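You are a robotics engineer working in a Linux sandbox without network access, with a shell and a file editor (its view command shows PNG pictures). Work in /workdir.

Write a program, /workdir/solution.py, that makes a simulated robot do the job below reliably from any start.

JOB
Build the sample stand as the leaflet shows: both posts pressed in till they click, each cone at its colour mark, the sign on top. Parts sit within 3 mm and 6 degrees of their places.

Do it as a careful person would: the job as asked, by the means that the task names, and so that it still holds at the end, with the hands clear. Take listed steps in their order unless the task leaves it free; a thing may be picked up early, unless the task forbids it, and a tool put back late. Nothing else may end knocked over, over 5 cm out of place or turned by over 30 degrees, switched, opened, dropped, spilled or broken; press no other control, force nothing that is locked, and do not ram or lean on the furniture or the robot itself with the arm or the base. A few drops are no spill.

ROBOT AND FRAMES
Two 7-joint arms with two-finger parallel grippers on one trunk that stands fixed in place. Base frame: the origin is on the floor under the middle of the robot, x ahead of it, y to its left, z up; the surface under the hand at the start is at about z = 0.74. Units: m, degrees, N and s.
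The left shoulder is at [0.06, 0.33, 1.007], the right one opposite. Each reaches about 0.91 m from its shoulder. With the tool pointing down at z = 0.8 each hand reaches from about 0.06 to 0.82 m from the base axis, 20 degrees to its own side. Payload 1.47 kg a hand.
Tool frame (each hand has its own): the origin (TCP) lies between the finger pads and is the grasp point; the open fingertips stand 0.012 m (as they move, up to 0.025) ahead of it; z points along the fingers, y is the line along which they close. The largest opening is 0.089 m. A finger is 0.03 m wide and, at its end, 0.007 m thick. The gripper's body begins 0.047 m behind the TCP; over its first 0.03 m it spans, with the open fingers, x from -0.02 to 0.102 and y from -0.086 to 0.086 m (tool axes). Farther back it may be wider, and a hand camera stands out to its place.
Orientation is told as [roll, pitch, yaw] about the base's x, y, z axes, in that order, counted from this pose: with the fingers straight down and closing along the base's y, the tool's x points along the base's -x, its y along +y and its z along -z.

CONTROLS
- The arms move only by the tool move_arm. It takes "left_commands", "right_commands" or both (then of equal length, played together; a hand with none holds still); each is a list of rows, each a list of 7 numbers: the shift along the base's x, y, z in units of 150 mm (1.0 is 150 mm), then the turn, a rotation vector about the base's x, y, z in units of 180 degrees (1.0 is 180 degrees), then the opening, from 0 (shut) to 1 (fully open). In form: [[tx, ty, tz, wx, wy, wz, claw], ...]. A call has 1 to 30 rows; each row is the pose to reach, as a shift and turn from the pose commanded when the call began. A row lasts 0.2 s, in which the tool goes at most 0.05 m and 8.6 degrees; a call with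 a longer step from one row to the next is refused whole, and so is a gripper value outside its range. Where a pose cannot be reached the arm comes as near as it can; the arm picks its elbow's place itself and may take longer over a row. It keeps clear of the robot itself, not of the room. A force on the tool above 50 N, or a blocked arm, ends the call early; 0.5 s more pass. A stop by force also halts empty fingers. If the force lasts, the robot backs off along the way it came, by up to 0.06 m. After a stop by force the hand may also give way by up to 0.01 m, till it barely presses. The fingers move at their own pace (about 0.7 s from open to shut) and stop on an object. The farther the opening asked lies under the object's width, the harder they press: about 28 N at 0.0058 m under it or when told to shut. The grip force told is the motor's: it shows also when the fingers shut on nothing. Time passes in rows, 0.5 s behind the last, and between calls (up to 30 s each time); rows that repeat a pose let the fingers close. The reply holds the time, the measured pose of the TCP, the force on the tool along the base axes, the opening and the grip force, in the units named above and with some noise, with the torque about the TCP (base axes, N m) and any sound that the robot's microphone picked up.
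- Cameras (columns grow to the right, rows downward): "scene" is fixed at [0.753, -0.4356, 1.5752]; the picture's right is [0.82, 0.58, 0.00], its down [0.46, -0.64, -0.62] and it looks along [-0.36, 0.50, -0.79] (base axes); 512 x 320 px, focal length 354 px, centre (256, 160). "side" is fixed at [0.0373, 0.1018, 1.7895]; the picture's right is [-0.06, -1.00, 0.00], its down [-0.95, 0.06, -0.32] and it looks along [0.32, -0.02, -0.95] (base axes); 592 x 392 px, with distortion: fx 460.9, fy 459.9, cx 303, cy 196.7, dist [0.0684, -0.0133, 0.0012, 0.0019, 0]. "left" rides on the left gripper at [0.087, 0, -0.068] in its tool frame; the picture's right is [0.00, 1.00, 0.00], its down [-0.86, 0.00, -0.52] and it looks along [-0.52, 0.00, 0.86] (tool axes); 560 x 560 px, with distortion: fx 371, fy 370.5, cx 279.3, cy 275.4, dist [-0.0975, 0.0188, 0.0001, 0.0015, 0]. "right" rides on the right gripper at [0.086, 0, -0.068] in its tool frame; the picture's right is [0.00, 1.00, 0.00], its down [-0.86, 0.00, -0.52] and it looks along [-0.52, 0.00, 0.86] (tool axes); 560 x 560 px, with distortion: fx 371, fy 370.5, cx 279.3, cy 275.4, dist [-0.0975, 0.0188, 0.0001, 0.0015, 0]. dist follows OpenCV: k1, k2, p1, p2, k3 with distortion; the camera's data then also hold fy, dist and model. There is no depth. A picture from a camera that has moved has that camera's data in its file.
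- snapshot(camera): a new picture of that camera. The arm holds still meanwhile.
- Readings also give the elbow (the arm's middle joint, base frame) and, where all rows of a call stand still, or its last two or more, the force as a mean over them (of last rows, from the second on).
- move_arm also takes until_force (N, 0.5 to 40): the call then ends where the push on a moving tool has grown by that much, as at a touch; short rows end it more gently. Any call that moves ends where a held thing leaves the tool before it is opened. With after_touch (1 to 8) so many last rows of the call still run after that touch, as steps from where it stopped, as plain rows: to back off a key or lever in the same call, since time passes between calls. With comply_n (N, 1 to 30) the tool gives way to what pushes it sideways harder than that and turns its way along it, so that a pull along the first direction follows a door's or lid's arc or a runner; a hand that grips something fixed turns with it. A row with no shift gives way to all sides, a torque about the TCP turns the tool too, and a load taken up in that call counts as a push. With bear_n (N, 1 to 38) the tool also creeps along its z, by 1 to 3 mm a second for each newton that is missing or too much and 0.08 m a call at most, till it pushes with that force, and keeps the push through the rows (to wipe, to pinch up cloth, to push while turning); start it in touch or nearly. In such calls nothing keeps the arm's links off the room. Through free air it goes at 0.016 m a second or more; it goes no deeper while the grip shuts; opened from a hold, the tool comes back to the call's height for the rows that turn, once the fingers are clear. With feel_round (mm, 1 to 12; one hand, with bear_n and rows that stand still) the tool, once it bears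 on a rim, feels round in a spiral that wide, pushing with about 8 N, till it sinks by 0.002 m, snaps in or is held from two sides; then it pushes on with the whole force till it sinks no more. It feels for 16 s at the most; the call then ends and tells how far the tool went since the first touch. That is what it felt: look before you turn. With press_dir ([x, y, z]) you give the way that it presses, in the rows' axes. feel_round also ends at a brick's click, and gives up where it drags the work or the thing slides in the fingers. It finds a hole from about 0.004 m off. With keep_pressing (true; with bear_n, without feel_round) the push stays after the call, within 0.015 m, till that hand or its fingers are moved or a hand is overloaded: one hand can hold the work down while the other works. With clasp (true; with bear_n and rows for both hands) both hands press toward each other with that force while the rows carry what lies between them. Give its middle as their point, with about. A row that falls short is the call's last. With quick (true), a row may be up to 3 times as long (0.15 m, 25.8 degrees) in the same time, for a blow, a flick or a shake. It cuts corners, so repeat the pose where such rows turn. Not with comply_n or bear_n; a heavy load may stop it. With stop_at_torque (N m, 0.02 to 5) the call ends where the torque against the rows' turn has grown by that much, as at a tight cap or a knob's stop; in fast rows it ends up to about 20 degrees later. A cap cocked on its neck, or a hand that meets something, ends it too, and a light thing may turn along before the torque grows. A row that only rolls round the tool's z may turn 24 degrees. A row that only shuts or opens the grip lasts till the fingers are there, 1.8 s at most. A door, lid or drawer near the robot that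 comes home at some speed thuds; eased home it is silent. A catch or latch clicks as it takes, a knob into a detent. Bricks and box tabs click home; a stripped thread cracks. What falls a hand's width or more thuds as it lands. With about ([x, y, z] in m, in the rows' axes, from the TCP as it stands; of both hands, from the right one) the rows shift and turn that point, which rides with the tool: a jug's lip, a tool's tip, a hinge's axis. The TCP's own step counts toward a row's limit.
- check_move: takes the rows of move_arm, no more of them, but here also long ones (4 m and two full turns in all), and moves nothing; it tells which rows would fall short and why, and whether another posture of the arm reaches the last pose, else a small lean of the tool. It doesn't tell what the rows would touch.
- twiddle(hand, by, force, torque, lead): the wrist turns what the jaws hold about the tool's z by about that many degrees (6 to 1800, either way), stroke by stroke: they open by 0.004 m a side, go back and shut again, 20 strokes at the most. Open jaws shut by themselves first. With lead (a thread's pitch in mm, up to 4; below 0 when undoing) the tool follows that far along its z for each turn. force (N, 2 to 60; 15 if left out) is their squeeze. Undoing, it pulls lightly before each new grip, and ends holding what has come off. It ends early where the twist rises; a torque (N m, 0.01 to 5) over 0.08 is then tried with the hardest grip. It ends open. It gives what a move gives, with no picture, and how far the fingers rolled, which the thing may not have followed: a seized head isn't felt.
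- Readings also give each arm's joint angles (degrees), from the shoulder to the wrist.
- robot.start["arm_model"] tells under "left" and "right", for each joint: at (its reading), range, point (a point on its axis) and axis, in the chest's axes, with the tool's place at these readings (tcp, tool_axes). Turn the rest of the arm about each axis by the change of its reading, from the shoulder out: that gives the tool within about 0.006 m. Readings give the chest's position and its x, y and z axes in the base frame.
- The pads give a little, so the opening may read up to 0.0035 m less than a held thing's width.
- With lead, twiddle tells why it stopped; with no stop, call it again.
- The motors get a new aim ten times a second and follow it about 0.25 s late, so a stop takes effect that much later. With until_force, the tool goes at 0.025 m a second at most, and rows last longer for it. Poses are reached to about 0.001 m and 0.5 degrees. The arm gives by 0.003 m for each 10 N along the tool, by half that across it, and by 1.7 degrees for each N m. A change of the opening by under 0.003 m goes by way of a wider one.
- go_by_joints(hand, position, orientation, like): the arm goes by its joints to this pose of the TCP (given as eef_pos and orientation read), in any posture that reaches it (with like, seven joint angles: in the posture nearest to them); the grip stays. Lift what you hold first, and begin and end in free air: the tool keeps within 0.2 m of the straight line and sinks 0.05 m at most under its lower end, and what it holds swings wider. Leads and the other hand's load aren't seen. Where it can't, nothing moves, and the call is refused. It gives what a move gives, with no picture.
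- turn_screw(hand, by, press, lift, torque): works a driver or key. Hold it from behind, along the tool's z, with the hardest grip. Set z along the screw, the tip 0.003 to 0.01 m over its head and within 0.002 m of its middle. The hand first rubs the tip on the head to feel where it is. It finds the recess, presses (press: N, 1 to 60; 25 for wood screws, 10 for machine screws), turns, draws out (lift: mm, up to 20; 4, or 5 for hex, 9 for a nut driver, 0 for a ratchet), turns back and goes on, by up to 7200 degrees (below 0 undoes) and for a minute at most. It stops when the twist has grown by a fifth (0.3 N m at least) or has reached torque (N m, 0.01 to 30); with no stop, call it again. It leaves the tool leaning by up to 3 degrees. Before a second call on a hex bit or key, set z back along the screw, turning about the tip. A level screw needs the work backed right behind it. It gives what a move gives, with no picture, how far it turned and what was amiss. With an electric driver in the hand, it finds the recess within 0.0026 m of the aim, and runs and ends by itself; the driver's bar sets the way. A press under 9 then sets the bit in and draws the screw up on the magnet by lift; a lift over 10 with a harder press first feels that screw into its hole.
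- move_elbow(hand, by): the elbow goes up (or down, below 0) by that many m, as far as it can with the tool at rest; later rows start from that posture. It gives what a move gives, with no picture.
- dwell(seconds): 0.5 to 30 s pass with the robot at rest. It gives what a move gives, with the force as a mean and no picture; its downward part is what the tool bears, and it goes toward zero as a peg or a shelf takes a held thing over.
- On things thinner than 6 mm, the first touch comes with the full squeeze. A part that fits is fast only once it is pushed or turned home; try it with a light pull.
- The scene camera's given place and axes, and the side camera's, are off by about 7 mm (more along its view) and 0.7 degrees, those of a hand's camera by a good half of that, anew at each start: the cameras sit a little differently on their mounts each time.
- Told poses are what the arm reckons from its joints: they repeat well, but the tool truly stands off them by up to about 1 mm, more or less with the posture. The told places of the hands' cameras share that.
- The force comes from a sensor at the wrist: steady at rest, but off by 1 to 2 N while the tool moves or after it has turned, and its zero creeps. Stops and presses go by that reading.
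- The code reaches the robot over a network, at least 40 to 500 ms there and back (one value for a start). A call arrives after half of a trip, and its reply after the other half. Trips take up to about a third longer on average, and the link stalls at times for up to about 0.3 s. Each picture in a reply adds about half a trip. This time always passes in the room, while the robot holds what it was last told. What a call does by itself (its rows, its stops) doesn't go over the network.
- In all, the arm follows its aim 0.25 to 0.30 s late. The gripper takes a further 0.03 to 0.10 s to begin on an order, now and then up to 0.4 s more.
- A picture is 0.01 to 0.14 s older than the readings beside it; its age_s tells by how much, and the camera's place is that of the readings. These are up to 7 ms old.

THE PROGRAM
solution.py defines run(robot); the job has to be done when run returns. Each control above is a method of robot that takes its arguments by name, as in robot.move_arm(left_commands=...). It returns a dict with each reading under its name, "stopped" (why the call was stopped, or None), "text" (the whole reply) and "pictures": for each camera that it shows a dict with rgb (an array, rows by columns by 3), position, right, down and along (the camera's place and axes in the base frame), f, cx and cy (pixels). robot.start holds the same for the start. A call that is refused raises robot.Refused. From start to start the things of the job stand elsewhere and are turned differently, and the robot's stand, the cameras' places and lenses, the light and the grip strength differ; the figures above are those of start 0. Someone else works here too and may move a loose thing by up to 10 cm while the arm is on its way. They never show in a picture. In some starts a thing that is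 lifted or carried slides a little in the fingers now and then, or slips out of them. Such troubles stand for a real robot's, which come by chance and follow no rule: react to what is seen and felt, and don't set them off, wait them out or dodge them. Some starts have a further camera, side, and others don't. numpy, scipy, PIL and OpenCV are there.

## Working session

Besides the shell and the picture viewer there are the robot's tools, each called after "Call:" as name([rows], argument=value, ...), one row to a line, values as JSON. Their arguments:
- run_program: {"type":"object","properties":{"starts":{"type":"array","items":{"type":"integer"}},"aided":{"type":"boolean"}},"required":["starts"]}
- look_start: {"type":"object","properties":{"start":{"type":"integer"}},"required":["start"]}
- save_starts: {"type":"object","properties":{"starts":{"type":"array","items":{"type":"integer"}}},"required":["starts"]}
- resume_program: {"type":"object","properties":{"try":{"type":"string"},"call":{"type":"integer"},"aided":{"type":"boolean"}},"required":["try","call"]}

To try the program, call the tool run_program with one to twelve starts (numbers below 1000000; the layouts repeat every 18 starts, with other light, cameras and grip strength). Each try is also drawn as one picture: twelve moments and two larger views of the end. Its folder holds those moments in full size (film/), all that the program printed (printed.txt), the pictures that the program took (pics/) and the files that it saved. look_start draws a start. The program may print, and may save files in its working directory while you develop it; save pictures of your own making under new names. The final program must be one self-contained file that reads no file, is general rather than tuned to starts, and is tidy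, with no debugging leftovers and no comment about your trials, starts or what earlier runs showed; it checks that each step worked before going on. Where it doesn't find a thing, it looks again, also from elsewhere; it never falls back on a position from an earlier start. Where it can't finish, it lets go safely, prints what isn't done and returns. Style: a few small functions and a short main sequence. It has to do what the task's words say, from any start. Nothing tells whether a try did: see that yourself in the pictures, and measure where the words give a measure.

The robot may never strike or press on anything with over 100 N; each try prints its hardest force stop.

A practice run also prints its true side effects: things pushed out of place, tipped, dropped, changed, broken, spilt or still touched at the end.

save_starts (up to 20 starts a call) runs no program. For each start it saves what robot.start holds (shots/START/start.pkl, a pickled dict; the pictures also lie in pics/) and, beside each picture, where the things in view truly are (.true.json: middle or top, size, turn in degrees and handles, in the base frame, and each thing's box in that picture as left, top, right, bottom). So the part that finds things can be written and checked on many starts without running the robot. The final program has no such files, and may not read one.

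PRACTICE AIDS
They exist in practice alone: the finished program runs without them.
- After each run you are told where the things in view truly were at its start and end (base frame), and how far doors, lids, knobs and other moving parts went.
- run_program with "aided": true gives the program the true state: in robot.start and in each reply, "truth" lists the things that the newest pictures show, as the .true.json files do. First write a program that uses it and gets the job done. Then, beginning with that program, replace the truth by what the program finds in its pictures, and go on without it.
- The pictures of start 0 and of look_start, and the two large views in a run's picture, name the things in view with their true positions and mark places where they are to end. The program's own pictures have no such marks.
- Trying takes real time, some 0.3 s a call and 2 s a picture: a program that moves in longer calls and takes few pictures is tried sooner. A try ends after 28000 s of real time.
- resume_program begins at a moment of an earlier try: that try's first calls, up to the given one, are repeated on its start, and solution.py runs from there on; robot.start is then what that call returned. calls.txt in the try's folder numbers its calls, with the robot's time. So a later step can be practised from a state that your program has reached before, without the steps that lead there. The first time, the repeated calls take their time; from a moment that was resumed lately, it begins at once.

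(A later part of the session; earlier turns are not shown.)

```bash
cd /workdir && cat src/d_cell.py src/e_task.py
```

```text
# ---------------------------------------------------------------- the things on the table

Grip = namedtuple("Grip", "held width")  # the part's pose in the tool's axes, and its width between the pads
Kind = namedtuple("Kind", "shape least_share rests turns grips entry")  # entry: how far over its seat a part engages


def grip(width, height, lean=0, depth=0.0, along=0.0):
    """A grip across a part's y axis, at this point of it and this far ahead of the TCP."""
    return Grip(inv(backed(pose((along, 0, height), (0, lean, 0)) @ DOWN, depth)), width)


def resting(height, yaws=(0,), turn=(0, 0, 0)):
    return [yawed(yaw) @ pose((0, 0, height), turn) for yaw in yaws]


ROUND, ENDWISE = range(0, 360, 15), (0, 180)
BASES = Kind(BASE, 0.6, [resting(0.01, range(0, 360, 8))], (), (), 0)
LEAFLETS = Kind(LEAFLET, 0.6, [resting(0.1305, range(-120, -59, 4))], (), (), 0)
POSTS = Kind(POST, 0.42, [resting(0.0855), resting(0.009, range(0, 360, 8), (0, 93, 0))], ROUND,
             [grip(0.013, 0.0495, lean) for lean in (0, 20, -20)]
             + [grip(0.013, 0.04, -45, 0.030), grip(0.013, 0, 90, 0.019), grip(0.013, 0, -90, 0.019)], 0.014)
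PLATES = Kind(PLATE, 0.6, [resting(0.014, range(0, 180, 6))], ENDWISE,
              [grip(0.058, 0, lean, depth, 0.012) for lean in (0, 20, -20) for depth in (0.010, 0.019)], 0.104)
CONES = Kind(CONE, 0.5, [resting(0.05), resting(0.0217, range(0, 360, 12), (0, 83.6, 0))], ROUND,
             [grip(0.054, 0.045, lean) for lean in (0, 20, -20)]
             + [grip(0.054, 0.040, lean, depth) for lean in (-35, -45, 50) for depth in (0.006, 0.013)]
             + [grip(width, height, lean, 0.013) for width, height in ((0.046, 0), (0.041, -0.025)) for lean in (84, -84)], 0.053)
SIGNS = Kind(SIGN, 0.55, [resting(0.028, range(0, 180, 6))], ENDWISE,
             [grip(0.0043, 0.017), grip(0.0043, 0.019, 15), grip(0.0043, 0.019, -15)], 0.014)


class Thing:
    def __init__(self, name, kind, seat=None, mark=None):
        self.name, self.kind, self.shape, self.mark = name, kind, kind.shape, mark
        self.seat = None if seat is None else pose(seat)  # in the base's axes
        self.pose, self.seated, self.clicked = None, False, False


class Cell:
    """The robot's arms, and what is known of the things around them."""

    def __init__(self, robot):
        self.arms = [Arm(robot, "left"), Arm(robot, "right")]
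        self.base, self.leaflet = Thing("base", BASES), Thing("leaflet", LEAFLETS)
        self.posts = [Thing(f"post {i + 1}", POSTS, (x, 0, POST_LEVEL)) for i, x in enumerate(POST_PLACES)]
        self.plate, self.sign = Thing("hole plate", PLATES, (0, 0, 0.059)), Thing("sign", SIGNS, (0, 0, 0.171))
        self.cones = [Thing(f"cone {i + 1}", CONES, (x, 0, 0.060), i) for i, x in enumerate(CONE_PLACES)]
        self.parts = [*self.posts, self.plate, *self.cones, self.sign]

    def known(self, *without):
        return [thing for thing in [self.base, self.leaflet, *self.parts] if thing.pose is not None and thing not in without]

    def seat(self, part):
        return self.base.pose @ part.seat

    def put(self, thing, frame):
        """Notes where a thing is; what sits in the base goes with the base."""
        thing.pose = frame
        for part in self.parts:
            if part.seated:
                part.pose = self.seat(part)

    def arms_for(self, thing):
        return sorted(self.arms, key=lambda arm: 0 if thing.pose is None else norm(arm.shoulder - thing.pose[:3, 3]))

    def use(self, chosen):
        """Sends every other arm home."""
        for arm in self.arms:
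            if arm is not chosen and apart(arm.tool, arm.home) > 0.02:
                travel(arm, arm.home, self.known())
        return chosen


# ---------------------------------------------------------------- finding

VIEW_LEVEL = 1.05


def view(cell, arm, spot, roll, slant=0.0, back=0.0):
    """A picture of a spot on the table from above; the hand stands slant, or as much as it must, toward the shoulder."""
    inward = unit((arm.shoulder - spot) * (1, 1, 0))
    yaw = np.degrees(np.arctan2(-inward[1], -inward[0])) + arm.outward * roll
    for pull in np.arange(slant, 0.8, 0.02):
        place = np.r_[(spot + pull * inward)[:2], VIEW_LEVEL]
        tool = pose(place, lean_of(unit(min(pull, 0.13) * inward + (0, 0, 0.29)))) @ yawed(yaw) @ DOWN @ pose((back, 0, 0))
        if arm.stretch(tool) < 0.95 and tool[0, 3] < 0.6:
            break
    cell.use(arm).open()
    travel(arm, tool, cell.known())
    return arm.look()


def mark_of(arm, pictures, frame, screens):
    """The number of the base's mark whose colour a cone at this frame has."""
    wall = abs(CONE.cloud[:, 2]) < 0.04
    outward = unit(unit(CONE.cloud[wall] * (1, 1, 0)) - (0, 0, 0.11))
    hue = tint(pictures, apply(frame, CONE.cloud[wall]), outward @ frame[:3, :3].T, screens)
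    return None if hue is None else np.argmin(abs(np.array(arm.mark_tints) - hue))


def accept(cell, arm, thing, pictures, sightings, others, least_views):
    """Takes the clearest sighting that can be this thing; tells whether there was one."""
    for sighting in sorted(sightings, key=lambda sighting: -sighting.share):
        if sighting.share < thing.kind.least_share or sighting.views < least_views:
            continue
        at_seat = any(apart(sighting.pose, cell.seat(part)) < 0.02 for part in cell.parts
                      if part.kind is thing.kind and not part.seated or part is thing) if thing.seat is not None else False
        solid = [other for other in others if other.kind is thing.kind or not (at_seat or thing is cell.base)]
        if clearance(Body(thing.shape, sighting.pose), solid) < -0.005:
            continue
        mark = None if thing.mark is None else mark_of(arm, pictures, sighting.pose, others)
        if mark == thing.mark or mark is None and thing.pose is not None and apart(thing.pose, sighting.pose) < 0.02:
            cell.put(thing, levelled(sighting.pose))
            return True
    return False


def update(cell, arm, things, pictures):
    """Finds things in the pictures, where they were or else anywhere in view; returns those that it does not find."""
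    missing = []
    for thing in things:
        others = cell.known(thing)
        sightings = [] if thing.pose is None else [track(pictures, thing.shape, thing.pose, others)]
        if not accept(cell, arm, thing, pictures, sightings, others, 0.3):
            missing.append(thing)
    for kind in [thing.kind for thing in {thing.shape: thing for thing in missing}.values() if len(pictures) > 1]:
        for rests in kind.rests:
            wanted = [thing for thing in missing if thing.kind is kind]
            frames = sweep(pictures, kind.shape, rests) if wanted else []
            sightings = [fit(pictures, kind.shape, frame, screens=cell.known(*missing)) for frame in frames]
            for thing in wanted:
                if accept(cell, arm, thing, pictures, sightings, cell.known(*missing), 0.4 if thing is cell.leaflet else 1.1):
                    missing.remove(thing)
    return missing


def locate(cell, thing):
    """Looks where a thing was and then all over the table, till it is found; also notes what else has moved."""
    spots = [] if thing.pose is None else [thing.pose[:3, 3]] * 3
    spots += [np.array([x, y, TABLE]) for x, y in (
        (0.45, 0.05), (0.45, 0.05), (0.35, 0.3), (0.55, 0.3), (0.55, -0.05), (0.55, -0.3), (0.4, -0.4), (0.33, -0.2), (0.33, 0))]
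    arm, pictures = cell.arms_for(thing)[0], []
    for spot, roll in zip(spots, cycle((50, 140, 200, 100))):
        if spot[1] * arm.outward < -0.25 and cell.base.pose is not None:
            arm, pictures = cell.arms[arm is cell.arms[0]], []
        pictures = [*pictures[-2:], view(cell, arm, spot, roll, back=0.06)]
        loose = [part for part in cell.parts if part in cell.known(thing) and not part.seated
                 and pictures[-1].shows(apply(part.pose, part.shape.cloud), cell.known(part)).mean() > 0.8]
        missing = update(cell, arm, [thing, *loose], pictures)
        if not missing or thing not in missing and len(pictures) > 1:
            return
    thing.pose = None
    raise Trouble(f"the {thing.name} is nowhere to be seen")


def calibrate_camera(cell, arm):
    """Learns how the arm's camera sits on the hand and how the base's marks look in it; returns the pictures."""
    for _ in range(3):
        pictures = [view(cell, arm, cell.base.pose[:3, 3] + (ahead, outward * arm.outward, 0), roll, slant)
                    for ahead, outward, roll, slant in
                    ((0, -0.11, 40, 0), (0, 0, 100, 0.15), (0, 0.1, 210, 0.13), (-0.08, 0.03, 130, 0), (0.02, 0.12, 35, 0))]
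        sightings = [track([picture], BASE, cell.base.pose) for picture in pictures]
        clear = [pair for pair in zip(pictures, sightings) if pair[1].share > 0.65 and pair[1].views > 0.5]
        if len(clear) >= 4:
            arm.mount, base = calibrate(*zip(*clear))
            cell.put(cell.base, levelled(base))
            for picture in pictures:
                picture.camera = picture.told @ arm.mount
            patches = [apply(base, grid(0.002, 4) * (6, 1, 0) + mark.mean(0)) for mark in MARKS]
            arm.mark_tints = [tint(pictures, patch, (0, 0, 1)) for patch in patches]
            return pictures
        locate(cell, cell.base)
    raise Trouble("the base does not show clearly")


def survey(cell):
    """Calibrates both cameras and finds every part."""
    for arm in cell.arms:
        arm.unwind()
    locate(cell, cell.base)
    for arm in cell.arms:
        pictures = calibrate_camera(cell, arm)
        update(cell, arm, [cell.leaflet], pictures[::4])
        pictures = pictures[2:] + [view(cell, arm, cell.base.pose[:3, 3] + (0, 0.25 * arm.outward, 0), 90)]
        update(cell, arm, [part for part in cell.parts if part.pose is None], pictures)
    for part in cell.parts:
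        if part.pose is None:
            locate(cell, part)


# ---------------------------------------------------------------- planning

def clear_opening(width, gap):
    return min(FULL_OPENING, width + 2 * gap)


def holds(cell, arm, part, frame, held, openings, rise):
    """The tool poses, handiest first, at which a hand with the part held so has it at this frame."""
    floor, options = min(BOARD, lowest(Body(part.shape, frame))) + 0.0005, []
    for tool in (frame @ yawed(turn) @ inv(held) for turn in part.kind.turns):
        lean, _, roll = arm.angles(tool)
        stretch = max(arm.stretch(tool), arm.stretch(raised(tool, rise)))
        if norm(lean) > 56 or not 25 < roll < 335 or stretch > 1:
            continue
        hands = [hand(tool, opening) for opening in openings]
        room = min(clearance(body, cell.known(part)) for body in hands)
        if room > 0.002 and min(map(lowest, hands)) > floor:
            cost = norm(lean) / 15 + 20 * max(0, stretch - 0.9) + max(0, 0.02 - room) / 0.005
            options.append((cost + abs((arm.outward * roll) % 360 - 100) / 150, tool))
    return [tool for _, tool in sorted(options, key=lambda option: option[0])]


def pick_holds(cell, arm, part, frame, grip):
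    return holds(cell, arm, part, frame, grip.held, (grip.width, clear_opening(grip.width, 0.012)), 0.07)


def place_holds(cell, arm, part, frame, grip):
    return holds(cell, arm, part, frame, grip.held, (grip.width, clear_opening(grip.width, 0.006)), part.kind.entry + 0.06)


def grips_between(cell, arm, part, start, end):
    """Yields (grip, tool at the start, tool at the end) for the grips that suit both of the part's poses."""
    for grip in part.kind.grips:
        picks = pick_holds(cell, arm, part, start, grip)
        places = place_holds(cell, arm, part, end, grip) if picks else []
        for first, last in product(picks[:4:3] if len(picks) > 3 else picks, places[:4:3] if len(places) > 3 else places):
            yield grip, first, last


def plan(cell, part, end):
    """An arm, a grip and a tool pose with which the part can be taken to this pose; None if there are none."""
    for arm in cell.arms_for(part):
        for grip, first, last in grips_between(cell, arm, part, part.pose, end):
            if arm.reaches([backed(first, 0.06), first, raised(first, 0.07), raised(last, part.kind.entry + 0.05), last]):
                return arm, grip, first
    return None


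def free_rests(cell, part):
    """Poses at which the part could lie on a bare patch of the table or the board, the barest first."""
    arm = cell.arms_for(part)[0]
    pictures = [view(cell, arm, part.pose[:3, 3], roll) for roll in (50, 140)]
    edges = [cv2.dilate(np.uint8(picture.nearness(2.5).max(0) > 0.5), np.ones((3, 3))) for picture in pictures]
    known = cv2.convexHull(np.float32([thing.pose[:2, 3] for thing in cell.known()]))
    footprint, options = part.shape.cloud[::4] * (1.5, 1.5, 1.25), []
    for shift, rest in product(grid(0.24, 17), part.kind.rests[-1][::3]):
        frame = pose(np.r_[(part.pose[:3, 3] + shift)[:2], BOARD]) @ rest
        points = apply(frame, footprint) * (1, 1, 0) + (0, 0, BOARD - 0.004)
        if cv2.pointPolygonTest(known, tuple(frame[:2, 3]), True) < -0.04:
            continue
        seen = [(picture, found) for picture, found in zip(pictures, edges) if picture.shows(points).all()]
        busy = [found[tuple(np.int32(picture.pixels(points) + 1.5).T[::-1])].mean() for picture, found in seen]
        if busy and min(busy) < 0.02 and clearance(Body(part.shape, frame), cell.known(part)) > 0.025:
            options.append((min(busy) + 0.05 * norm(shift), frame))
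    return [frame for _, frame in sorted(options, key=lambda option: option[0])]


def plan_regrip(cell, part):
    """A pose to lay the part down at, from which it can be taken to its seat, and the plan for getting it there."""
    for rest in free_rests(cell, part):
        if any(next(grips_between(cell, arm, part, rest, cell.seat(part)), None) for arm in cell.arms):
            chosen = plan(cell, part, rest)
            if chosen:
                return rest, chosen
    raise Trouble("no grip takes it to its place")


# ---------------------------------------------------------------- handling

def pick(cell, arm, part, grip, tool):
    """Takes the part, looking at it from just above and once more before the fingers close."""
    held = inv(tool) @ part.pose
    travel(cell.use(arm), backed(tool, 0.06), cell.known())
    arm.open(clear_opening(grip.width, 0.012))
    for distance in (0.06, 0):
        sighting = track([arm.look()], part.shape, part.pose, cell.known(part))
        if sighting.share < part.kind.least_share:
            raise Trouble("it is no longer where it was")
        part.pose = levelled(sighting.pose)
        tool = part.pose @ inv(held)
        if apart(arm.tool, backed(tool, distance)) > 0.0015:
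            arm.feel_to(backed(tool, distance), 5)
        if distance:
            arm.feel_to(tool, 5, 0.004)
        if apart(arm.tool, tool) > 0.005:
            raise Trouble("the fingers met something on their way")
    arm.grasp(part, grip.width)
    part.seated = False
    arm.move(raised(arm.tool, 0.04))


def check_load(arm, part):
    """Measures how the part lies in the fingers now; returns the picture."""
    picture = arm.look()
    sighting = track_held(picture, part.shape, arm.tool @ arm.load.pose)
    if sighting.share < 0.35:
        raise Trouble("it does not lie properly in the fingers")
    part.pose, arm.load = sighting.pose, Body(part.shape, inv(arm.tool) @ sighting.pose)
    return picture


def carry(cell, arm, part, frame, height, aside=(0, 0, 0)):
    """Brings the part over this pose; returns that pose turned as the part will go into it."""
    check_load(arm, part)
    for tool in place_holds(cell, arm, part, frame, Grip(arm.load.pose, arm.width))[:6]:
        over = pose(aside) @ raised(tool, height)
        if arm.reaches([raised(over, 0.04), tool]):
            travel(arm, over, cell.known(part))
            return tool @ arm.load.pose
    raise Trouble("it cannot be put down as it is held")


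def measure_stand(cell, part, picture):
    """The base's pose in this picture, taken from the posts too once they stand in it."""
    shape, members = (BASE_WITH_POSTS, cell.posts) if all(post.seated for post in cell.posts) else (BASE, [])
    sighting = track([picture], shape, cell.base.pose, cell.known(cell.base, *members), (0.003, 0.003, 0.002, 0.3, 0.3, 1))
    if sighting.share < 0.5:
        raise Trouble("the base is no longer where it was")
    cell.put(cell.base, levelled(sighting.pose))
    return sighting.pose


def insert(arm, part, goal):
    """Lowers the part into its seat, feeling round where it catches; tells whether it got there."""
    arm.sounds = ""
    for spiral in (2, 4, 0):
        short = (arm.tool - goal)[2, 3]
        arm.feel_to(raised(arm.tool, -short - 0.005), 4)
        if (arm.tool - goal)[2, 3] < 0.004:
            break
        if not spiral:
            return False
        arm.play([arm.tool] * 3, bear_n=8, feel_round=spiral, press_dir=[0, 0, -1])
    if part.kind is POSTS:
        for force in (8, 14):
            if not arm.sounds:
                arm.feel_to(raised(arm.tool, -0.006), force, 0.001)
        part.clicked = bool(arm.sounds)
    return True


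def fit_in(cell, arm, part):
    """Carries the held part to the stand, lines it up by what the camera shows, and seats it."""
    entry, front = part.kind.entry, cell.base.pose[:3, 1] * -np.sign(cell.base.pose[0, 1])
    for _ in range(3):
        turned = inv(cell.base.pose) @ carry(cell, arm, part, cell.seat(part), entry + 0.02, 0.065 * front)
        seat = measure_stand(cell, part, check_load(arm, part)) @ turned
        for height in (entry + 0.015, entry + 0.005):
            arm.move(raised(seat @ inv(arm.load.pose), height))
            if height > entry + 0.01:
                check_load(arm, part)
        if insert(arm, part, seat @ inv(arm.load.pose)):
            return
        arm.move(raised(arm.tool, max(0.02, entry + 0.02 - (arm.tool @ arm.load.pose - seat)[2, 3])))
    raise Trouble("it does not go into its place")


def lay_down(cell, arm, part, frame):
    frame = carry(cell, arm, part, frame, 0.03)
    check_load(arm, part)
    arm.move(raised(frame @ inv(arm.load.pose), 0.015))
    arm.feel_to(raised(arm.tool, -0.04), 3)


def let_go(arm, part):
    """Opens the fingers and draws the hand back."""
    if arm.load:
        part.pose = arm.tool @ arm.load.pose
    arm.open(min(FULL_OPENING, arm.opening + 0.012))
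    if arm.tool[2, 3] < 0.98:
        arm.move(backed(arm.tool, 0.05))


def set_aside(cell, arm, part, origin):
    """Gets rid of a held part gently: where it was taken from if that can be, else right below."""
    try:
        lay_down(cell, arm, part, origin)
    except Trouble:
        if arm.load:
            arm.feel_to(raised(arm.tool, TABLE - lowest(arm.bodies(arm.tool)[1])), 3, 0.003)


def move_part(cell, part):
    """Takes the part to its seat, or, if no grip allows that, lays it down so that one will."""
    origin, rest, chosen = part.pose, None, plan(cell, part, cell.seat(part))
    if not chosen:
        rest, chosen = plan_regrip(cell, part)
    arm, grip, tool = chosen
    try:
        pick(cell, arm, part, grip, tool)
        fit_in(cell, arm, part) if rest is None else lay_down(cell, arm, part, rest)
    except Trouble:
        if arm.load:
            set_aside(cell, arm, part, origin)
        raise
    finally:
        let_go(arm, part)


def is_seated(cell, part):
    error = inv(cell.seat(part)) @ part.pose
    return (norm(error[:2, 3]) < 0.003 and abs(error[2, 3]) < 0.004 and norm(lean_of(error[:3, 2])) < 5
            and (part.kind.turns is ROUND or abs(error[0, 1]) < 0.05) and (part.clicked or part.kind is not POSTS))


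def mount(cell, part, attempts=6):
    """Works on a part till a look at it shows it in its seat."""
    for attempt in range(attempts + 1):
        try:
            locate(cell, part)
            part.seated = is_seated(cell, part)
            if part.seated:
                return
            if attempt < attempts:
                move_part(cell, part)
        except Trouble as trouble:
            print(f"{part.name}: {trouble}")
    raise Trouble(f"the {part.name} could not be put in its place")


def run(robot):
    cell = Cell(robot)
    try:
        survey(cell)
        lying_first = sorted(cell.cones, key=lambda cone: cone.pose[2, 2] > 0.9)
        for part in [*cell.posts, cell.plate, *lying_first, cell.sign]:
            mount(cell, part)
        print("The stand is built.")
    except Trouble as trouble:
        print(f"Stopped: {trouble}. Not in place:", ", ".join(part.name for part in cell.parts if not part.seated))
    try:
        cell.use(None)
    except Trouble as trouble:
        print(f"The hands could not be parked: {trouble}.")
```

```bash
cd /workdir && cat src/z_dev.py dv.py lg.sh; cat t6.py; ls runs runs/008*
```

```text
# ================================================================ development hooks
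import pickle as _pk, time as _tm, traceback as _tb
_log = open("log.txt", "w"); _rec = []; _st = {"pic": 0, "calls": 0, "clock": 0, "truth": {}}
def L(*a): print(f"[{_st['calls']} {_st['clock']:.0f}s cpu{_tm.process_time():.0f}]", *a, file=_log, flush=True)
def fm(T): return f"({T[0,3]:.4f},{T[1,3]:.4f},{T[2,3]:.4f}) tilt{norm(lean_of(T[:3,2])):.1f} yaw{np.degrees(np.arctan2(T[1,0],T[0,0])):.1f}"
class _Robot:
    def __init__(s, r): s.r = r; s.start = r.start; s.Refused = r.Refused
    def __getattr__(s, name):
        def call(**kw):
            _st["calls"] += 1
            try: r = getattr(s.r, name)(**kw)
            except s.r.Refused as e: L(name, "REFUSED", e); raise
            _st["clock"] = r.get("clock", _st["clock"])
            if name == "check_move":
                if "fall short" in r["text"]: L("check", r["text"][:260].replace("\n", " "))
            elif name != "snapshot":
                h = kw.get("hand") or ("left" if "left_commands" in kw else "right")
                ex = [l[:330 if "feel_round" in kw else 60] for l in r["text"].split("\n") if not l.startswith(("left", "right", "chest", "clock"))]
                L(" ", h[0], len(kw.get(h + "_commands", [])), {k: v for k, v in kw.items() if "commands" not in k and k not in ("like", "hand", "press_dir")} or "", r[h + "_eef_pos"], r[h + "_orientation"], "F", r[h + "_wrist_force"], "w", r[h + "_opening"], *ex)
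            return r
        return call
_look = Arm.look
def _look2(s):
    r = s.robot.snapshot(camera=s.side); d = r["pictures"][s.side]; _st["pic"] += 1
    p = Picture(d, s.tool, s.opening, s.mount); p.n = _st["pic"]
    _rec.append(dict(n=p.n, data={**{k: v for k, v in d.items() if k != "rgb"}, "png": cv2.imencode(".png", np.asarray(d["rgb"]))[1]}, tool=s.tool, opening=s.opening, mount=s.mount, side=s.side, truth=r.get("truth"),
                     known=[(t.name, t.pose, t.seated) for t in _st["cell"].known()], load=s.load and s.load.pose))
    L("  picture", p.n); return p
Arm.look = _look2
_names = {id(v): k for k, v in list(globals().items()) if isinstance(v, Shape)}
def _wrap(name, before=None, after=None):
    f = globals()[name]
    def g(*a, **k):
        if before: L(name, before(*a, **k))
        try: r = f(*a, **k)
        except Trouble as t: L(name, "TROUBLE", t); raise
        if after and after(r, *a, **k) != []: L(name, "->", after(r, *a, **k))
        return r
    globals()[name] = g
def _sg(s): return f"{fm(s.pose)} share {s.share:.2f} views {s.views:.1f}"
_wrap("track", after=lambda r, P, sh, *a, **k: f"{_names[id(sh)]} {_sg(r)}")
_wrap("track_held", after=lambda r, p, sh, f: f"{_names[id(sh)]} {_sg(r)} moved(tool) {((inv(p.fingers.pose) @ (r.pose - f))[:3, 3] * 1e3).round(1)} {(p.fingers.pose[:3, :3].T @ turn_of(r.pose @ inv(f))).round(1)}")
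_wrap("calibrate", after=lambda r, *a: f"{(r[0][:3, 3] * 1e3).round(1)} {turn_of(r[0]).round(2)} {fm(r[1])}")
_wrap("accept", after=lambda r, c, a, t, P, S, *x: S and f"{t.name} {r and fm(t.pose)} of " + " ".join(f"{s.share:.2f}/{s.views:.1f}" for s in sorted(S, key=lambda s: -s.share)[:5]))
_wrap("mount", before=lambda c, p, *a: "=========== " + p.name)
_wrap("plan", after=lambda r, c, p, e: r and f"{r[0].side} grip {[g is r[1] for g in p.kind.grips].index(True)} {fm(r[2] @ DOWN)}")
_wrap("plan_regrip", after=lambda r, *a: fm(r[0]))
_wrap("free_rests", after=lambda r, *a: len(r))
_wrap("insert", before=lambda a, p, g, *x: f"goal {fm(g @ DOWN)} off {((a.tool - g)[:3, 3] * 1e3).round(1)} {turn_of(a.tool @ inv(g)).round(2)}", after=lambda r, a, p, g, *x: f"{r} off {((a.tool - g)[:3, 3] * 1e3).round(1)} {turn_of(a.tool @ inv(g)).round(2)}")
_wrap("is_seated", after=lambda r, c, p: f"{r} {((inv(c.seat(p)) @ p.pose)[:3, 3] * 1e3).round(1)}")
_wrap("mark_of", after=lambda r, a, *x: f"{r}")
_wrap("tint", after=lambda r, *x: r and round(float(r), 2))
for _n in ("pick", "fit_in", "lay_down", "locate", "set_aside"): _wrap(_n)
_cell_init = Cell.__init__
def _ci(s, r): _cell_init(s, r); _st["cell"] = s
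Cell.__init__ = _ci
_run = run
def run(robot):
    try: _run(_Robot(robot))
    except Exception: L(_tb.format_exc()); print(_tb.format_exc()[-900:])
    finally:
        _pk.dump(_rec, open("rec.pkl", "wb")); print("calls", _st["calls"], "pictures", _st["pic"], "clock", _st["clock"], "cpu", round(_tm.process_time()))
import glob,json,pickle,sys,time,os
exec(''.join(open(f).read() for f in sorted(glob.glob('/workdir/src/[a-y]_*.py'))))
R0=np.diag([-1.,1,-1])
def toolpose(r,h):
    T=np.eye(4); T[:3,:3]=Rotation.from_euler('xyz',r[h+'_orientation'],degrees=True).as_matrix()@R0; T[:3,3]=r[h+'_eef_pos']; return T
def loadp(path,mount=np.eye(4)):
    r=pickle.load(open(path,'rb')); h,p=list(r['pictures'].items())[0]; q=r['readings']
    P=Picture(p,toolpose(q,h),q[h+'_opening'],mount); P.raw=p['rgb']; P.truth=r.get('truth'); return P
def loads(s,h,mount=np.eye(4)):
    r=pickle.load(open(f'/workdir/shots/{s}/start.pkl','rb')); p=r['pictures'][h]
    P=Picture(p,toolpose(r,h),r[h+'_opening'],mount); P.raw=p['rgb']; th={}
    for f in glob.glob(f'/workdir/shots/{s}/pics/*.true.json'):
        for t in json.load(open(f))['things']: th[(t['name'],tuple(t['centre']))]=t
    P.truth=list(th.values()); return P
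def draw(P,items,k=1,flip=True,col=(0,255,255),label=''):
    im=cv2.resize(np.ascontiguousarray(P.raw[...,::-1]),None,fx=k,fy=k,interpolation=cv2.INTER_CUBIC)
    for sh,T in items:
        i,px,n=P.outline(sh,T,150*k); ok=P.shows(apply(T,sh.points[i]))
        for u,o in zip(px,ok):
            if abs(u).max()<2000: cv2.circle(im,tuple(int(v) for v in ((u+0.5)*k-0.5)*16),10*(1+(k>1)),col if o else (255,0,0),-1,cv2.LINE_AA,4)
    im=im[::-1,::-1].copy() if flip else im
    cv2.putText(im,label,(5,im.shape[0]-8),0,0.55,(255,255,0),1)
    return im
def sheet(ims,n=3,path='/workdir/v/a.png',s=1):
    ims=list(ims)
    while len(ims)%n: ims.append(ims[0]*0)
    im=np.vstack([np.hstack(ims[i:i+n]) for i in range(0,len(ims),n)])
    cv2.imwrite(path,cv2.resize(im,None,fx=s,fy=s,interpolation=cv2.INTER_AREA))
def rec(run,mount=None):
    out={}
    for r in pickle.load(open(glob.glob(f'/workdir/runs/{run}*/rec.pkl')[0],'rb')):
        d=dict(r['data']); d['rgb']=cv2.imdecode(d['png'],1)
        P=Picture(d,r['tool'],r['opening'],r['mount'] if mount is None else mount); P.raw=d['rgb']; P.r=r; P.n=r['n']; out[r['n']]=P
    return out
def fm(T): return f"({T[0,3]:.4f},{T[1,3]:.4f},{T[2,3]:.4f}) tilt{norm(lean_of(T[:3,2])):.1f} yaw{np.degrees(np.arctan2(T[1,0],T[0,0])):.2f}"
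def shape_of(name): return {'base':BASE,'leaf':LEAFLET,'post':POST,'hole':PLATE,'cone':CONE,'sign':SIGN}[name[:4]]
def show(P,extra=(),k=1):
    items=[(shape_of(n),T) for n,T,_ in P.r['known'] if T is not None]
    return draw(P,list(extra) or items,k,label=str(P.n))
#!/bin/bash
# key lines of a run's log
grep -v "^\[[^]]*\]   [lr] [0-9]*  \[.*w 0\.[0-9]*$\|  picture\|tint\|mark_of" /workdir/runs/$1*/log.txt | sed 's/ cpu[0-9]*\]/]/; s/stopped in row.*/STOP/; s/ tilt0.0//' | cut -c1-${2:-190}
from dv import *
MS=pickle.load(open('mounts.pkl','rb'))
NAMES={'base':'slate stand base','plate':'white hole plate','sign':'header sign','post':'wooden post','cone':'cone','coneL':'cone','leaf':'stand leaflet'}
def Y(rest,yaws): return [yawed(y)@rest for y in yaws]
MODES={'plate':(PLATE,Y(pose((0,0,.016)),range(0,180,6)),'left'),'sign':(SIGN,Y(pose((0,0,.03)),range(0,180,6)),'right'),'post':(POST,[pose((0,0,.0875))],'left'),'cone':(CONE,[pose((0,0,.05))],'right'),'coneL':(CONE,Y(pose((0,0,.016),(0,83.6,0)),range(0,360,12)),'right'),'leaf':(LEAFLET,Y(pose((0,0,.1245)),range(-120,-59,4)),'left')}
for s in map(int,sys.argv[2:]):
    T=loads(s,'left').truth; line=f'{s}: '
    for m in sys.argv[1].split(','):
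        sh,rests,h=MODES[m]; M=MS[s,h] if (s,h) not in ((0,'right'),(2,'right'),(16,'right')) else np.eye(4)
        P=[loadp(f'runs/006_start{s}/{h}{v}.pkl',M) for v in 'AB']
        for p in P: T=T+[t for t in p.truth if not any(t['centre']==u['centre'] for u in T)]
        t0=time.time(); res=[]
        for f in sweep(P,sh,rests,np.array([.5,0,0]),.6):
            f,q,n=fit(P,sh,f,RESTING)
            good=[t for t in T if NAMES[m] in t['name'] and norm(np.array(t['centre'])-f[:3,3])<0.025 and (t['tilt']>45)==(m=='coneL')]
            res.append((q,n,tuple(good[0]['centre']) if good else None))
        want=[tuple(t['centre']) for t in T if NAMES[m] in t['name'] and (t['tilt']>45)==(m=='coneL')]
        tr=[max([r for r in res if r[2]==w] or [(0,0)])[:2] for w in want]
        fa=max([r[:2] for r in res if r[2] is None and r[1]>0.5] or [(0,0)])
        line+=f"{m} "+','.join(f'{a:.2f}/{b:.1f}' for a,b in tr)+f' F{fa[0]:.2f}/{fa[1]:.1f} ({time.time()-t0:.0f}s)| '
    print(line,flush=True)
runs:
002_start4
003_start4
004_start4
005_start4
006_start0
006_start13
006_start16
006_start17
006_start2
006_start3
006_start8
006_start9
007_start4
008_start4

runs/008_start4:
calls.txt
film
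film.png
log.txt
pics
printed.txt
rec.pkl
solution.py
```

View /workdir/runs/008_start4/film.png

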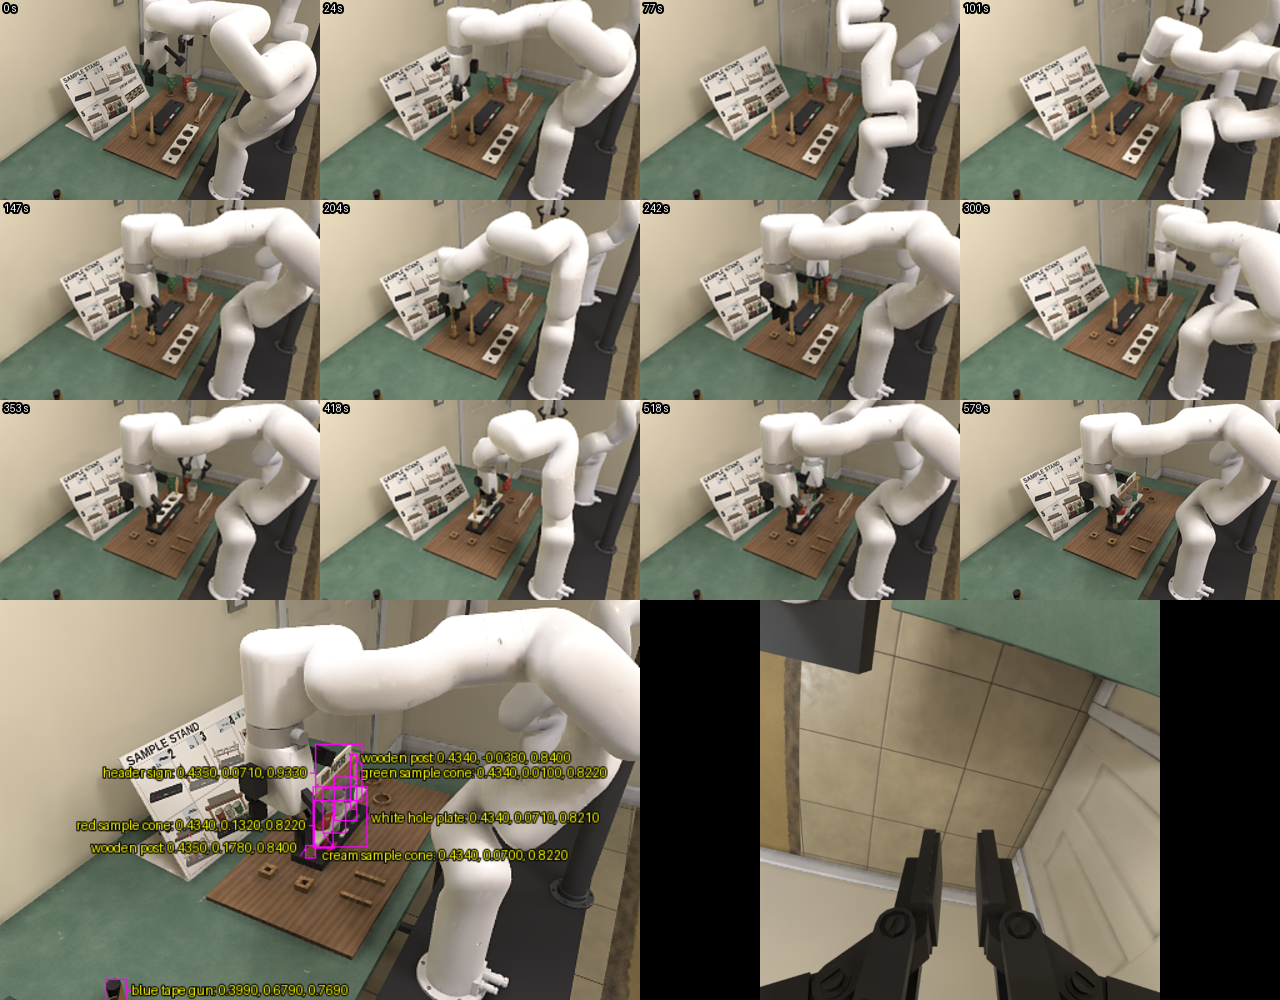

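```bash
cd /workdir && ./lg.sh 008 150 | grep -v "accept\|track ->" | head -150
```

```text
[1 2s]   l 0 {'position': [0.38, 0.4, 1.08], 'orientation': [0, 0, 45]} [0.38, 0.4005, 1.0803] [0.1, 0.1, 45.0] F [0.4, 0.7, 0.0] w 0.0888
[2 4s]   r 0 {'position': [0.38, -0.4, 1.08], 'orientation': [0, 0, -45]} [0.3802, -0.3999, 1.0801] [-0.1, -0.2, -45.1] F [-0.2, 0.3, -0.9] w 0.0888
[28 110s] calibrate -> [5.1 3.2 3.4] [-0.21 -0.01 -0.27] (0.4357,0.0698,0.7625) yaw-90.0
[42 171s] calibrate -> [ 1.2 -0.2 -0.3] [-0.02 -0.33 -0.3 ] (0.4343,0.0693,0.7617) yaw-90.0
[44 175s] mount =========== post 1
[47 194s] is_seated -> False [-298.8   60.8   -3. ]
[48 194s] plan -> left grip 0 (0.4952,0.2600,0.8857) yaw88.8
[52 200s]   l 2 {'until_force': 5} [0.4962, 0.2607, 0.9432] [-0.1, -0.2, 88.7] F [0.5, 0.1, 0.0] w 0.037
[53 204s]   l 15 {'until_force': 5} [0.496, 0.2621, 0.8833] [0.1, 0.5, 88.6] F [-0.3, -0.3, -0.3] w 0.037
[57 207s] track_held -> POST (0.4947,0.2603,0.8756) tilt0.4 yaw-0.7 share 0.52 views 0.7 moved(tool) [ 0.8 -0.3 -1.6] [ 0.3  0.1 -0. ]
[60 211s] track_held -> POST (0.3704,-0.0393,0.8735) tilt0.5 yaw-30.1 share 0.60 views 0.7 moved(tool) [-0.1 -0.6 -0. ] [ 0.1 -0.4 -0.1]
[62 213s] track_held -> POST (0.4369,-0.0384,0.8700) tilt0.9 yaw-29.7 share 0.74 views 0.7 moved(tool) [ 1.   0.1 -2. ] [-0.6  0.3 -0.1]
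[63 215s] insert goal (0.4375,-0.0355,0.8847) tilt0.5 yaw59.1 off [-0.5 -0.4 19.7] [ 0.05 -0.21 -0.13]
[64 218s]   l 13 {'until_force': 4} [0.4364, -0.036, 0.8877] [-0.2, 0.4, 59.0] F [0.0, -0.1, -1.2] w 0.0129 heard: snap STOP
[64 218s] insert -> True off [-1.1 -0.5  3. ] [ 0.02 -0.08 -0.13]
[69 229s] is_seated -> False [ 0.1 -4.7  4. ]
[70 229s] plan -> right grip 0 (0.4322,-0.0382,0.8929) yaw-64.3
[74 236s]   r 2 {'until_force': 5} [0.4332, -0.0364, 0.9551] [-0.4, -0.1, -64.3] F [0.5, -0.2, 0.2] w 0.0373
[75 239s]   r 16 {'until_force': 5} [0.4331, -0.0369, 0.8954] [0.1, -0.1, -64.3] F [-0.7, -0.1, 0.2] w 0.0373
[77 241s]   r 2 {'until_force': 5} [0.4331, -0.037, 0.8926] [0.1, -0.1, -63.8] F [0.5, 0.0, -0.4] w 0.0373
[79 244s]   r 4  [0.434, -0.0371, 0.9327] [0.1, -0.1, -63.8] F [0.4, 0.5, -0.7] w 0.0129 heard: pop
[80 244s] track_held -> POST (0.4331,-0.0374,0.8834) tilt0.2 yaw-33.9 share 0.65 views 0.7 moved(tool) [ 0.5 -1.   0.1] [-0.2 -0.1 -0. ]
[83 246s] track_held -> POST (0.3714,-0.0381,0.8731) tilt0.2 yaw-30.2 share 0.65 views 0.7 moved(tool) [ 0.3  0.1 -0.4] [-0.1 -0.3 -0. ]
[85 248s] track_held -> POST (0.4348,-0.0414,0.8627) tilt0.8 yaw-30.4 share 0.72 views 0.7 moved(tool) [-3.  -0.1  5.4] [0.1 0.9 0.1]
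[86 250s] insert goal (0.4320,-0.0359,0.8932) tilt0.8 yaw-60.1 off [-0.6  0.4 19.2] [ 0.09 -0.23 -0.19]
[87 253s]   r 13 {'until_force': 4} [0.4318, -0.0364, 0.8925] [0.6, -0.8, -60.3] F [2.5, -1.2, -1.9] w 0.0129 heard: snap STOP
[87 253s] insert -> True off [-0.2 -0.5 -0.7] [-0.04 -0.2  -0.19]
[92 260s] is_seated -> True [-0.2 -1.3  1.6]
[92 260s] mount =========== post 2
[96 269s] is_seated -> False [-82.6 -29.6  -2.9]
[97 269s] plan -> left grip 0 (0.4054,0.2598,0.8856) yaw86.1
[101 278s]   l 16 {'until_force': 5} [0.4057, 0.2603, 0.8841] [0.0, 0.1, 85.6] F [-0.1, 0.4, 0.0] w 0.0373
[105 281s] track_held -> POST (0.4058,0.2606,0.8763) tilt0.1 yaw-4.3 share 0.54 views 0.7 moved(tool) [ 0.3 -0.4 -0.4] [-0.  -0.1 -0. ]
[108 284s] track_held -> POST (0.3694,0.1760,0.8737) tilt0.3 yaw-15.0 share 0.62 views 0.7 moved(tool) [ 1.3  0.  -1.1] [-0.  -0.5 -0.1]
[110 286s] track_held -> POST (0.4362,0.1786,0.8687) tilt0.4 yaw-15.6 share 0.63 views 0.7 moved(tool) [ 0.1 -0.  -1.2] [ 0.   0.2 -0. ]
[111 287s] insert goal (0.4353,0.1797,0.8855) tilt0.6 yaw74.4 off [-1.3 -0.5 19.5] [ 0.02 -0.29 -0.16]
[112 290s]   l 13 {'until_force': 4} [0.4346, 0.1787, 0.8878] [-0.5, 0.4, 74.2] F [2.2, -1.5, -2.0] w 0.0129 heard: snap STOP
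[112 290s] insert -> True off [-0.7 -1.   2.3] [ 0.04 -0.2  -0.16]
[117 297s] is_seated -> True [ 0.8 -2.2  3.5]
[117 297s] mount =========== hole plate
[119 300s] is_seated -> False [-138.6 -146.2  -51.8]
[120 300s] plan -> left grip 0 (0.2901,0.2216,0.7792) yaw90.0
[124 309s]   l 16 {'until_force': 5} [0.2908, 0.2216, 0.7787] [0.1, -0.3, 89.9] F [0.1, -0.3, -0.1] w 0.0825
[128 313s] track_held -> PLATE (0.2911,0.2093,0.8092) tilt0.3 yaw89.8 share 0.91 views 0.7 moved(tool) [ 0.2 -0.6 -0.5] [-0.1 -0.1  0.1]
[131 316s] track_held -> PLATE (0.3704,0.0704,0.9446) tilt0.2 yaw89.8 share 0.88 views 0.7 moved(tool) [ 0.2 -0.   0.5] [0.1 0.  0.1]
[133 319s] track_held -> PLATE (0.4358,0.0700,0.9401) tilt0.2 yaw89.3 share 0.88 views 0.7 moved(tool) [ 0.1 -0.2 -0.3] [-0.1  0.1  0. ]
[134 320s] insert goal (0.4348,0.0821,0.8311) tilt0.4 yaw89.8 off [-6.000e-01 -1.000e-01  1.092e+02] [ 0.07  0.16 -0.11]
[135 327s]   l 29 {'until_force': 4} [0.4345, 0.0819, 0.8828] [0.0, -0.3, 89.7] F [0.1, -0.4, -0.7] w 0.0581
[136 333s]   l 29 {'until_force': 4} [0.4346, 0.0819, 0.8319] [0.0, -0.3, 89.7] F [-0.2, -0.1, 0.1] w 0.0581 STOP
[136 333s] insert -> True off [-0.2 -0.2  0.8] [-0.03  0.16 -0.11]
[141 340s] is_seated -> True [ 0.2 -1.2  1. ]
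[141 340s] mount =========== cone 1
[144 349s] is_seated -> False [190.9 -50.2 -17.3]
[145 349s] plan -> right grip 0 (0.3837,-0.1207,0.8497) yaw-87.6
[149 355s]   r 2 {'until_force': 5} [0.3845, -0.1209, 0.9066] [0.0, 0.0, -87.5] F [0.3, -0.2, -0.3] w 0.0785
[150 359s]   r 15 {'until_force': 5} [0.3839, -0.1201, 0.8465] [-0.1, 0.0, -87.5] F [0.1, 0.3, 0.1] w 0.0785
[152 360s]   r 1 {'until_force': 5} [0.3855, -0.1211, 0.8482] [0.0, 0.0, -84.4] F [0.1, -0.3, 0.1] w 0.0785
[155 363s] track_held -> CONE (0.3844,-0.1204,0.8436) tilt0.4 yaw5.7 share 0.82 views 0.9 moved(tool) [ 0.6 -0.5 -0.9] [0.1 0.4 0. ]
[158 367s] track_held -> CONE (0.3697,0.0701,0.8939) tilt0.6 yaw44.7 share 0.83 views 0.8 moved(tool) [ 0.9 -0.4  1.2] [-0.1 -0.2  0. ]
[160 369s] track_held -> CONE (0.4341,0.0691,0.8881) tilt0.4 yaw44.7 share 0.89 views 0.8 moved(tool) [-0.9  0.1  1.1] [0.  0.3 0. ]
[161 371s] insert goal (0.4341,0.0701,0.8689) tilt0.7 yaw-45.4 off [-0.1  0.1 58.5] [ 0.13 -0.04  0.05]
[162 375s]   r 16 {'until_force': 4} [0.4342, 0.0699, 0.8952] [0.0, -0.7, -45.4] F [-0.1, 0.1, -0.2] w 0.0531
[163 378s]   r 16 {'until_force': 4} [0.4342, 0.0708, 0.8685] [0.0, -0.6, -45.4] F [0.1, -0.2, 0.4] w 0.0531 STOP
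[163 378s] insert -> True off [ 0.1  0.7 -0.4] [0.06 0.03 0.05]
[168 390s] is_seated -> False [-2.1  3.7 -3. ]
[169 390s] plan -> left grip 0 (0.4373,0.0713,0.8638) yaw55.7
[173 396s]   l 1 {'until_force': 5} [0.4363, 0.0718, 0.9242] [0.1, 0.0, 55.8] F [0.3, 0.1, -0.1] w 0.0779
[174 400s]   l 16 {'until_force': 5} [0.4365, 0.0726, 0.8639] [0.1, 0.0, 55.8] F [-0.2, -0.2, 0.3] w 0.0779
[176 401s]   l 1 {'until_force': 5} [0.4362, 0.0737, 0.8654] [-0.3, 0.2, 56.2] F [-0.1, -0.2, 0.1] w 0.0779
[179 404s] track_held -> CONE (0.4354,0.0702,0.8615) tilt0.5 yaw41.6 share 0.88 views 0.9 moved(tool) [ 2.9 -0.9 -1.4] [-0.1  0.5 -0.2]
[182 407s] track_held -> CONE (0.3691,0.0706,0.8952) tilt0.1 yaw44.8 share 0.89 views 0.9 moved(tool) [-0.2 -0.3 -0.2] [ 0.1 -0.1 -0.2]
[184 409s] track_held -> CONE (0.4355,0.0694,0.8904) tilt0.4 yaw45.0 share 0.89 views 0.9 moved(tool) [0.  0.1 0. ] [-0.   0.1 -0.2]
[185 410s] insert goal (0.4356,0.0718,0.8663) tilt0.7 yaw59.0 off [-0.5 -0.6 57.8] [ 0.27  0.42 -0.21]
[186 414s]   l 16 {'until_force': 4} [0.4354, 0.0713, 0.8928] [-0.1, -0.4, 58.8] F [0.1, 0.1, -0.1] w 0.0521
[187 418s]   l 16 {'until_force': 4} [0.4357, 0.0714, 0.8662] [-0.2, -0.4, 58.8] F [-0.1, -0.1, -0.3] w 0.0521 STOP
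[187 418s] insert -> True off [ 0.1 -0.4 -0.1] [ 0.22  0.34 -0.21]
[192 425s] is_seated -> True [-0.7  1.  -3.2]
[192 425s] mount =========== cone 2
[196 434s] is_seated -> False [327.4   9.8 -17.8]
[197 434s] check right hand would fall short: row 8, 9, 10 (row 8: joint 7 at its end (1 is at the shoulder); short by 0.01 m and 39.0 degrees; anothe
[198 434s] check right hand would fall short: row 7, 8, 9 (row 7: joint 7 at its end (1 is at the shoulder); short by 0.022 m and 62.0 degrees; anothe
[199 434s] check right hand would fall short: row 8, 9 (row 8: joint 7 at its end (1 is at the shoulder); short by 0.013 m and 37.0 degrees; another p
[200 434s] check right hand would fall short: row 7, 8, 9 (row 7: joint 7 at its end (1 is at the shoulder); short by 0.011 m and 44.0 degrees; anothe
[201 434s] check right hand would fall short: row 7, 8, 9 (row 7: joint 7 at its end (1 is at the shoulder); short by 0.014 m and 55.0 degrees; anothe
[202 434s] check right hand would fall short: row 7, 8 (row 7: joint 7 at its end (1 is at the shoulder); short by 0.015 m and 37.0 degrees; another p
[203 434s] plan -> right grip 1 (0.4440,-0.1959,0.8495) tilt20.0 yaw-131.6
[207 443s]   r 2 {'until_force': 5} [0.4301, -0.2108, 0.9034] [-0.1, 20.1, -131.7] F [-0.2, -0.1, -0.1] w 0.0775
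[208 447s]   r 16 {'until_force': 5} [0.4449, -0.1957, 0.8473] [0.3, 19.9, -131.1] F [-0.3, 0.2, -0.1] w 0.0775
[212 450s] track_held -> CONE (0.4442,-0.1961,0.8412) tilt0.2 yaw3.5 share 0.82 views 0.9 moved(tool) [0.3 0.2 0.1] [0.2 0.  0. ]
[215 456s] track_held -> CONE (0.3704,0.1317,0.8952) tilt0.9 yaw44.6 share 0.73 views 0.9 moved(tool) [-0.3 -0.6  0.3] [0.3 0.7 0.1]
[217 458s] track_held -> CONE (0.4339,0.1305,0.8883) tilt0.2 yaw43.9 share 0.76 views 0.9 moved(tool) [-0.4  0.1  0.5] [ 0.1  0.1 -0. ]
[218 459s] insert goal (0.4335,0.1327,0.8678) tilt19.0 yaw-90.6 off [-0.4 -0.6 58.3] [-0.24 -0.03  0.14]
[219 463s]   r 16 {'until_force': 4} [0.4336, 0.1328, 0.8945] [0.9, 19.0, -90.9] F [-0.1, 0.3, -0.7] w 0.0525
[220 467s]   r 16 {'until_force': 4} [0.4328, 0.132, 0.8673] [0.9, 18.9, -90.3] F [-0.2, 0.0, 0.7] w 0.0525 STOP
[220 467s] insert -> True off [-0.7 -0.7 -0.5] [-0.04  0.06  0.37]
[226 479s] is_seated -> True [-0.2  1.6 -3.3]
[226 479s] mount =========== cone 3
[230 488s] is_seated -> False [169.2  95.9 -23.4]
[231 488s] plan -> right grip 0 (0.5231,-0.1641,0.8431) yaw-83.1
[235 495s]   r 3 {'until_force': 5} [0.5224, -0.1628, 0.9071] [-0.2, 0.1, -79.3] F [-0.2, 0.7, -0.2] w 0.0779
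[236 498s]   r 16 {'until_force': 5} [0.5214, -0.1625, 0.847] [-0.2, 0.1, -79.3] F [0.0, 0.0, 0.0] w 0.0779
[240 502s] track_held -> CONE (0.5203,-0.1637,0.8418) tilt0.8 yaw11.1 share 0.89 views 0.8 moved(tool) [-0.5 -0.5 -0.7] [-0.8 -0.   0. ]
[243 507s] track_held -> CONE (0.3662,0.0088,0.8944) tilt0.5 yaw-1.4 share 0.91 views 0.8 moved(tool) [0.3 0.4 0.2] [-0.1  0.2  0.1]
[245 509s] track_held -> CONE (0.4334,0.0069,0.8906) tilt0.2 yaw-0.8 share 0.86 views 0.9 moved(tool) [-0.5  0.4 -0.2] [ 0. -0. -0.]
[246 511s] insert goal (0.4336,0.0087,0.8670) tilt1.1 yaw-90.2 off [ 0.3  0.5 57.8] [-0.2   0.01  0.18]
[247 514s]   r 16 {'until_force': 4} [0.4342, 0.0082, 0.8934] [-1.1, -0.3, -90.0] F [0.1, 0.1, 0.4] w 0.0528
[248 518s]   r 16 {'until_force': 4} [0.4341, 0.0102, 0.8665] [-1.1, -0.3, -90.1] F [0.1, -0.5, 0.3] w 0.0528 STOP
[248 518s] insert -> True off [ 0.5  1.5 -0.5] [-0.2   0.01  0.08]
[253 530s] is_seated -> True [-2.   1.7  0.8]
[253 530s] mount =========== sign
[257 540s] is_seated -> False [ 151.  -143.4 -154.8]
[258 540s] plan -> right grip 0 (0.2892,-0.0806,0.7954) yaw-90.0
[262 550s]   r 16 {'until_force': 5} [0.2899, -0.0802, 0.7945] [-0.1, 0.0, -89.9] F [0.0, 0.0, -0.5] w 0.0281
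[266 553s] track_held -> SIGN (0.2889,-0.0810,0.8176) tilt0.3 yaw90.1 share 0.77 views 0.3 moved(tool) [0.  0.1 1.1] [ 0.1 -0.3 -0.2]
[269 556s] track_held -> SIGN (0.3681,0.0701,0.9686) tilt0.2 yaw89.4 share 0.81 views 0.3 moved(tool) [-0.1 -0.3 -1.6] [ 0.2 -0.5  0.2]
[271 558s] track_held -> SIGN (0.4340,0.0702,0.9607) tilt1.2 yaw89.4 share 0.82 views 0.3 moved(tool) [ 0.3 -0.2  1.6] [-0.1  1.4 -0. ]
[272 560s] insert goal (0.4348,0.0700,0.9513) tilt0.7 yaw-90.2 off [ 0.3 -0.1 19.3] [-0.11  0.02 -0.07]
[273 563s]   r 13 {'until_force': 4} [0.435, 0.0704, 0.95] [0.1, -0.6, -90.2] F [-0.2, -0.2, 0.8] w 0.004 STOP
[273 563s] insert -> True off [ 0.2  0.4 -1.3] [0.09 0.02 0.03]
[278 574s] is_seated -> True [-0.6  2.4 -0.2]
```

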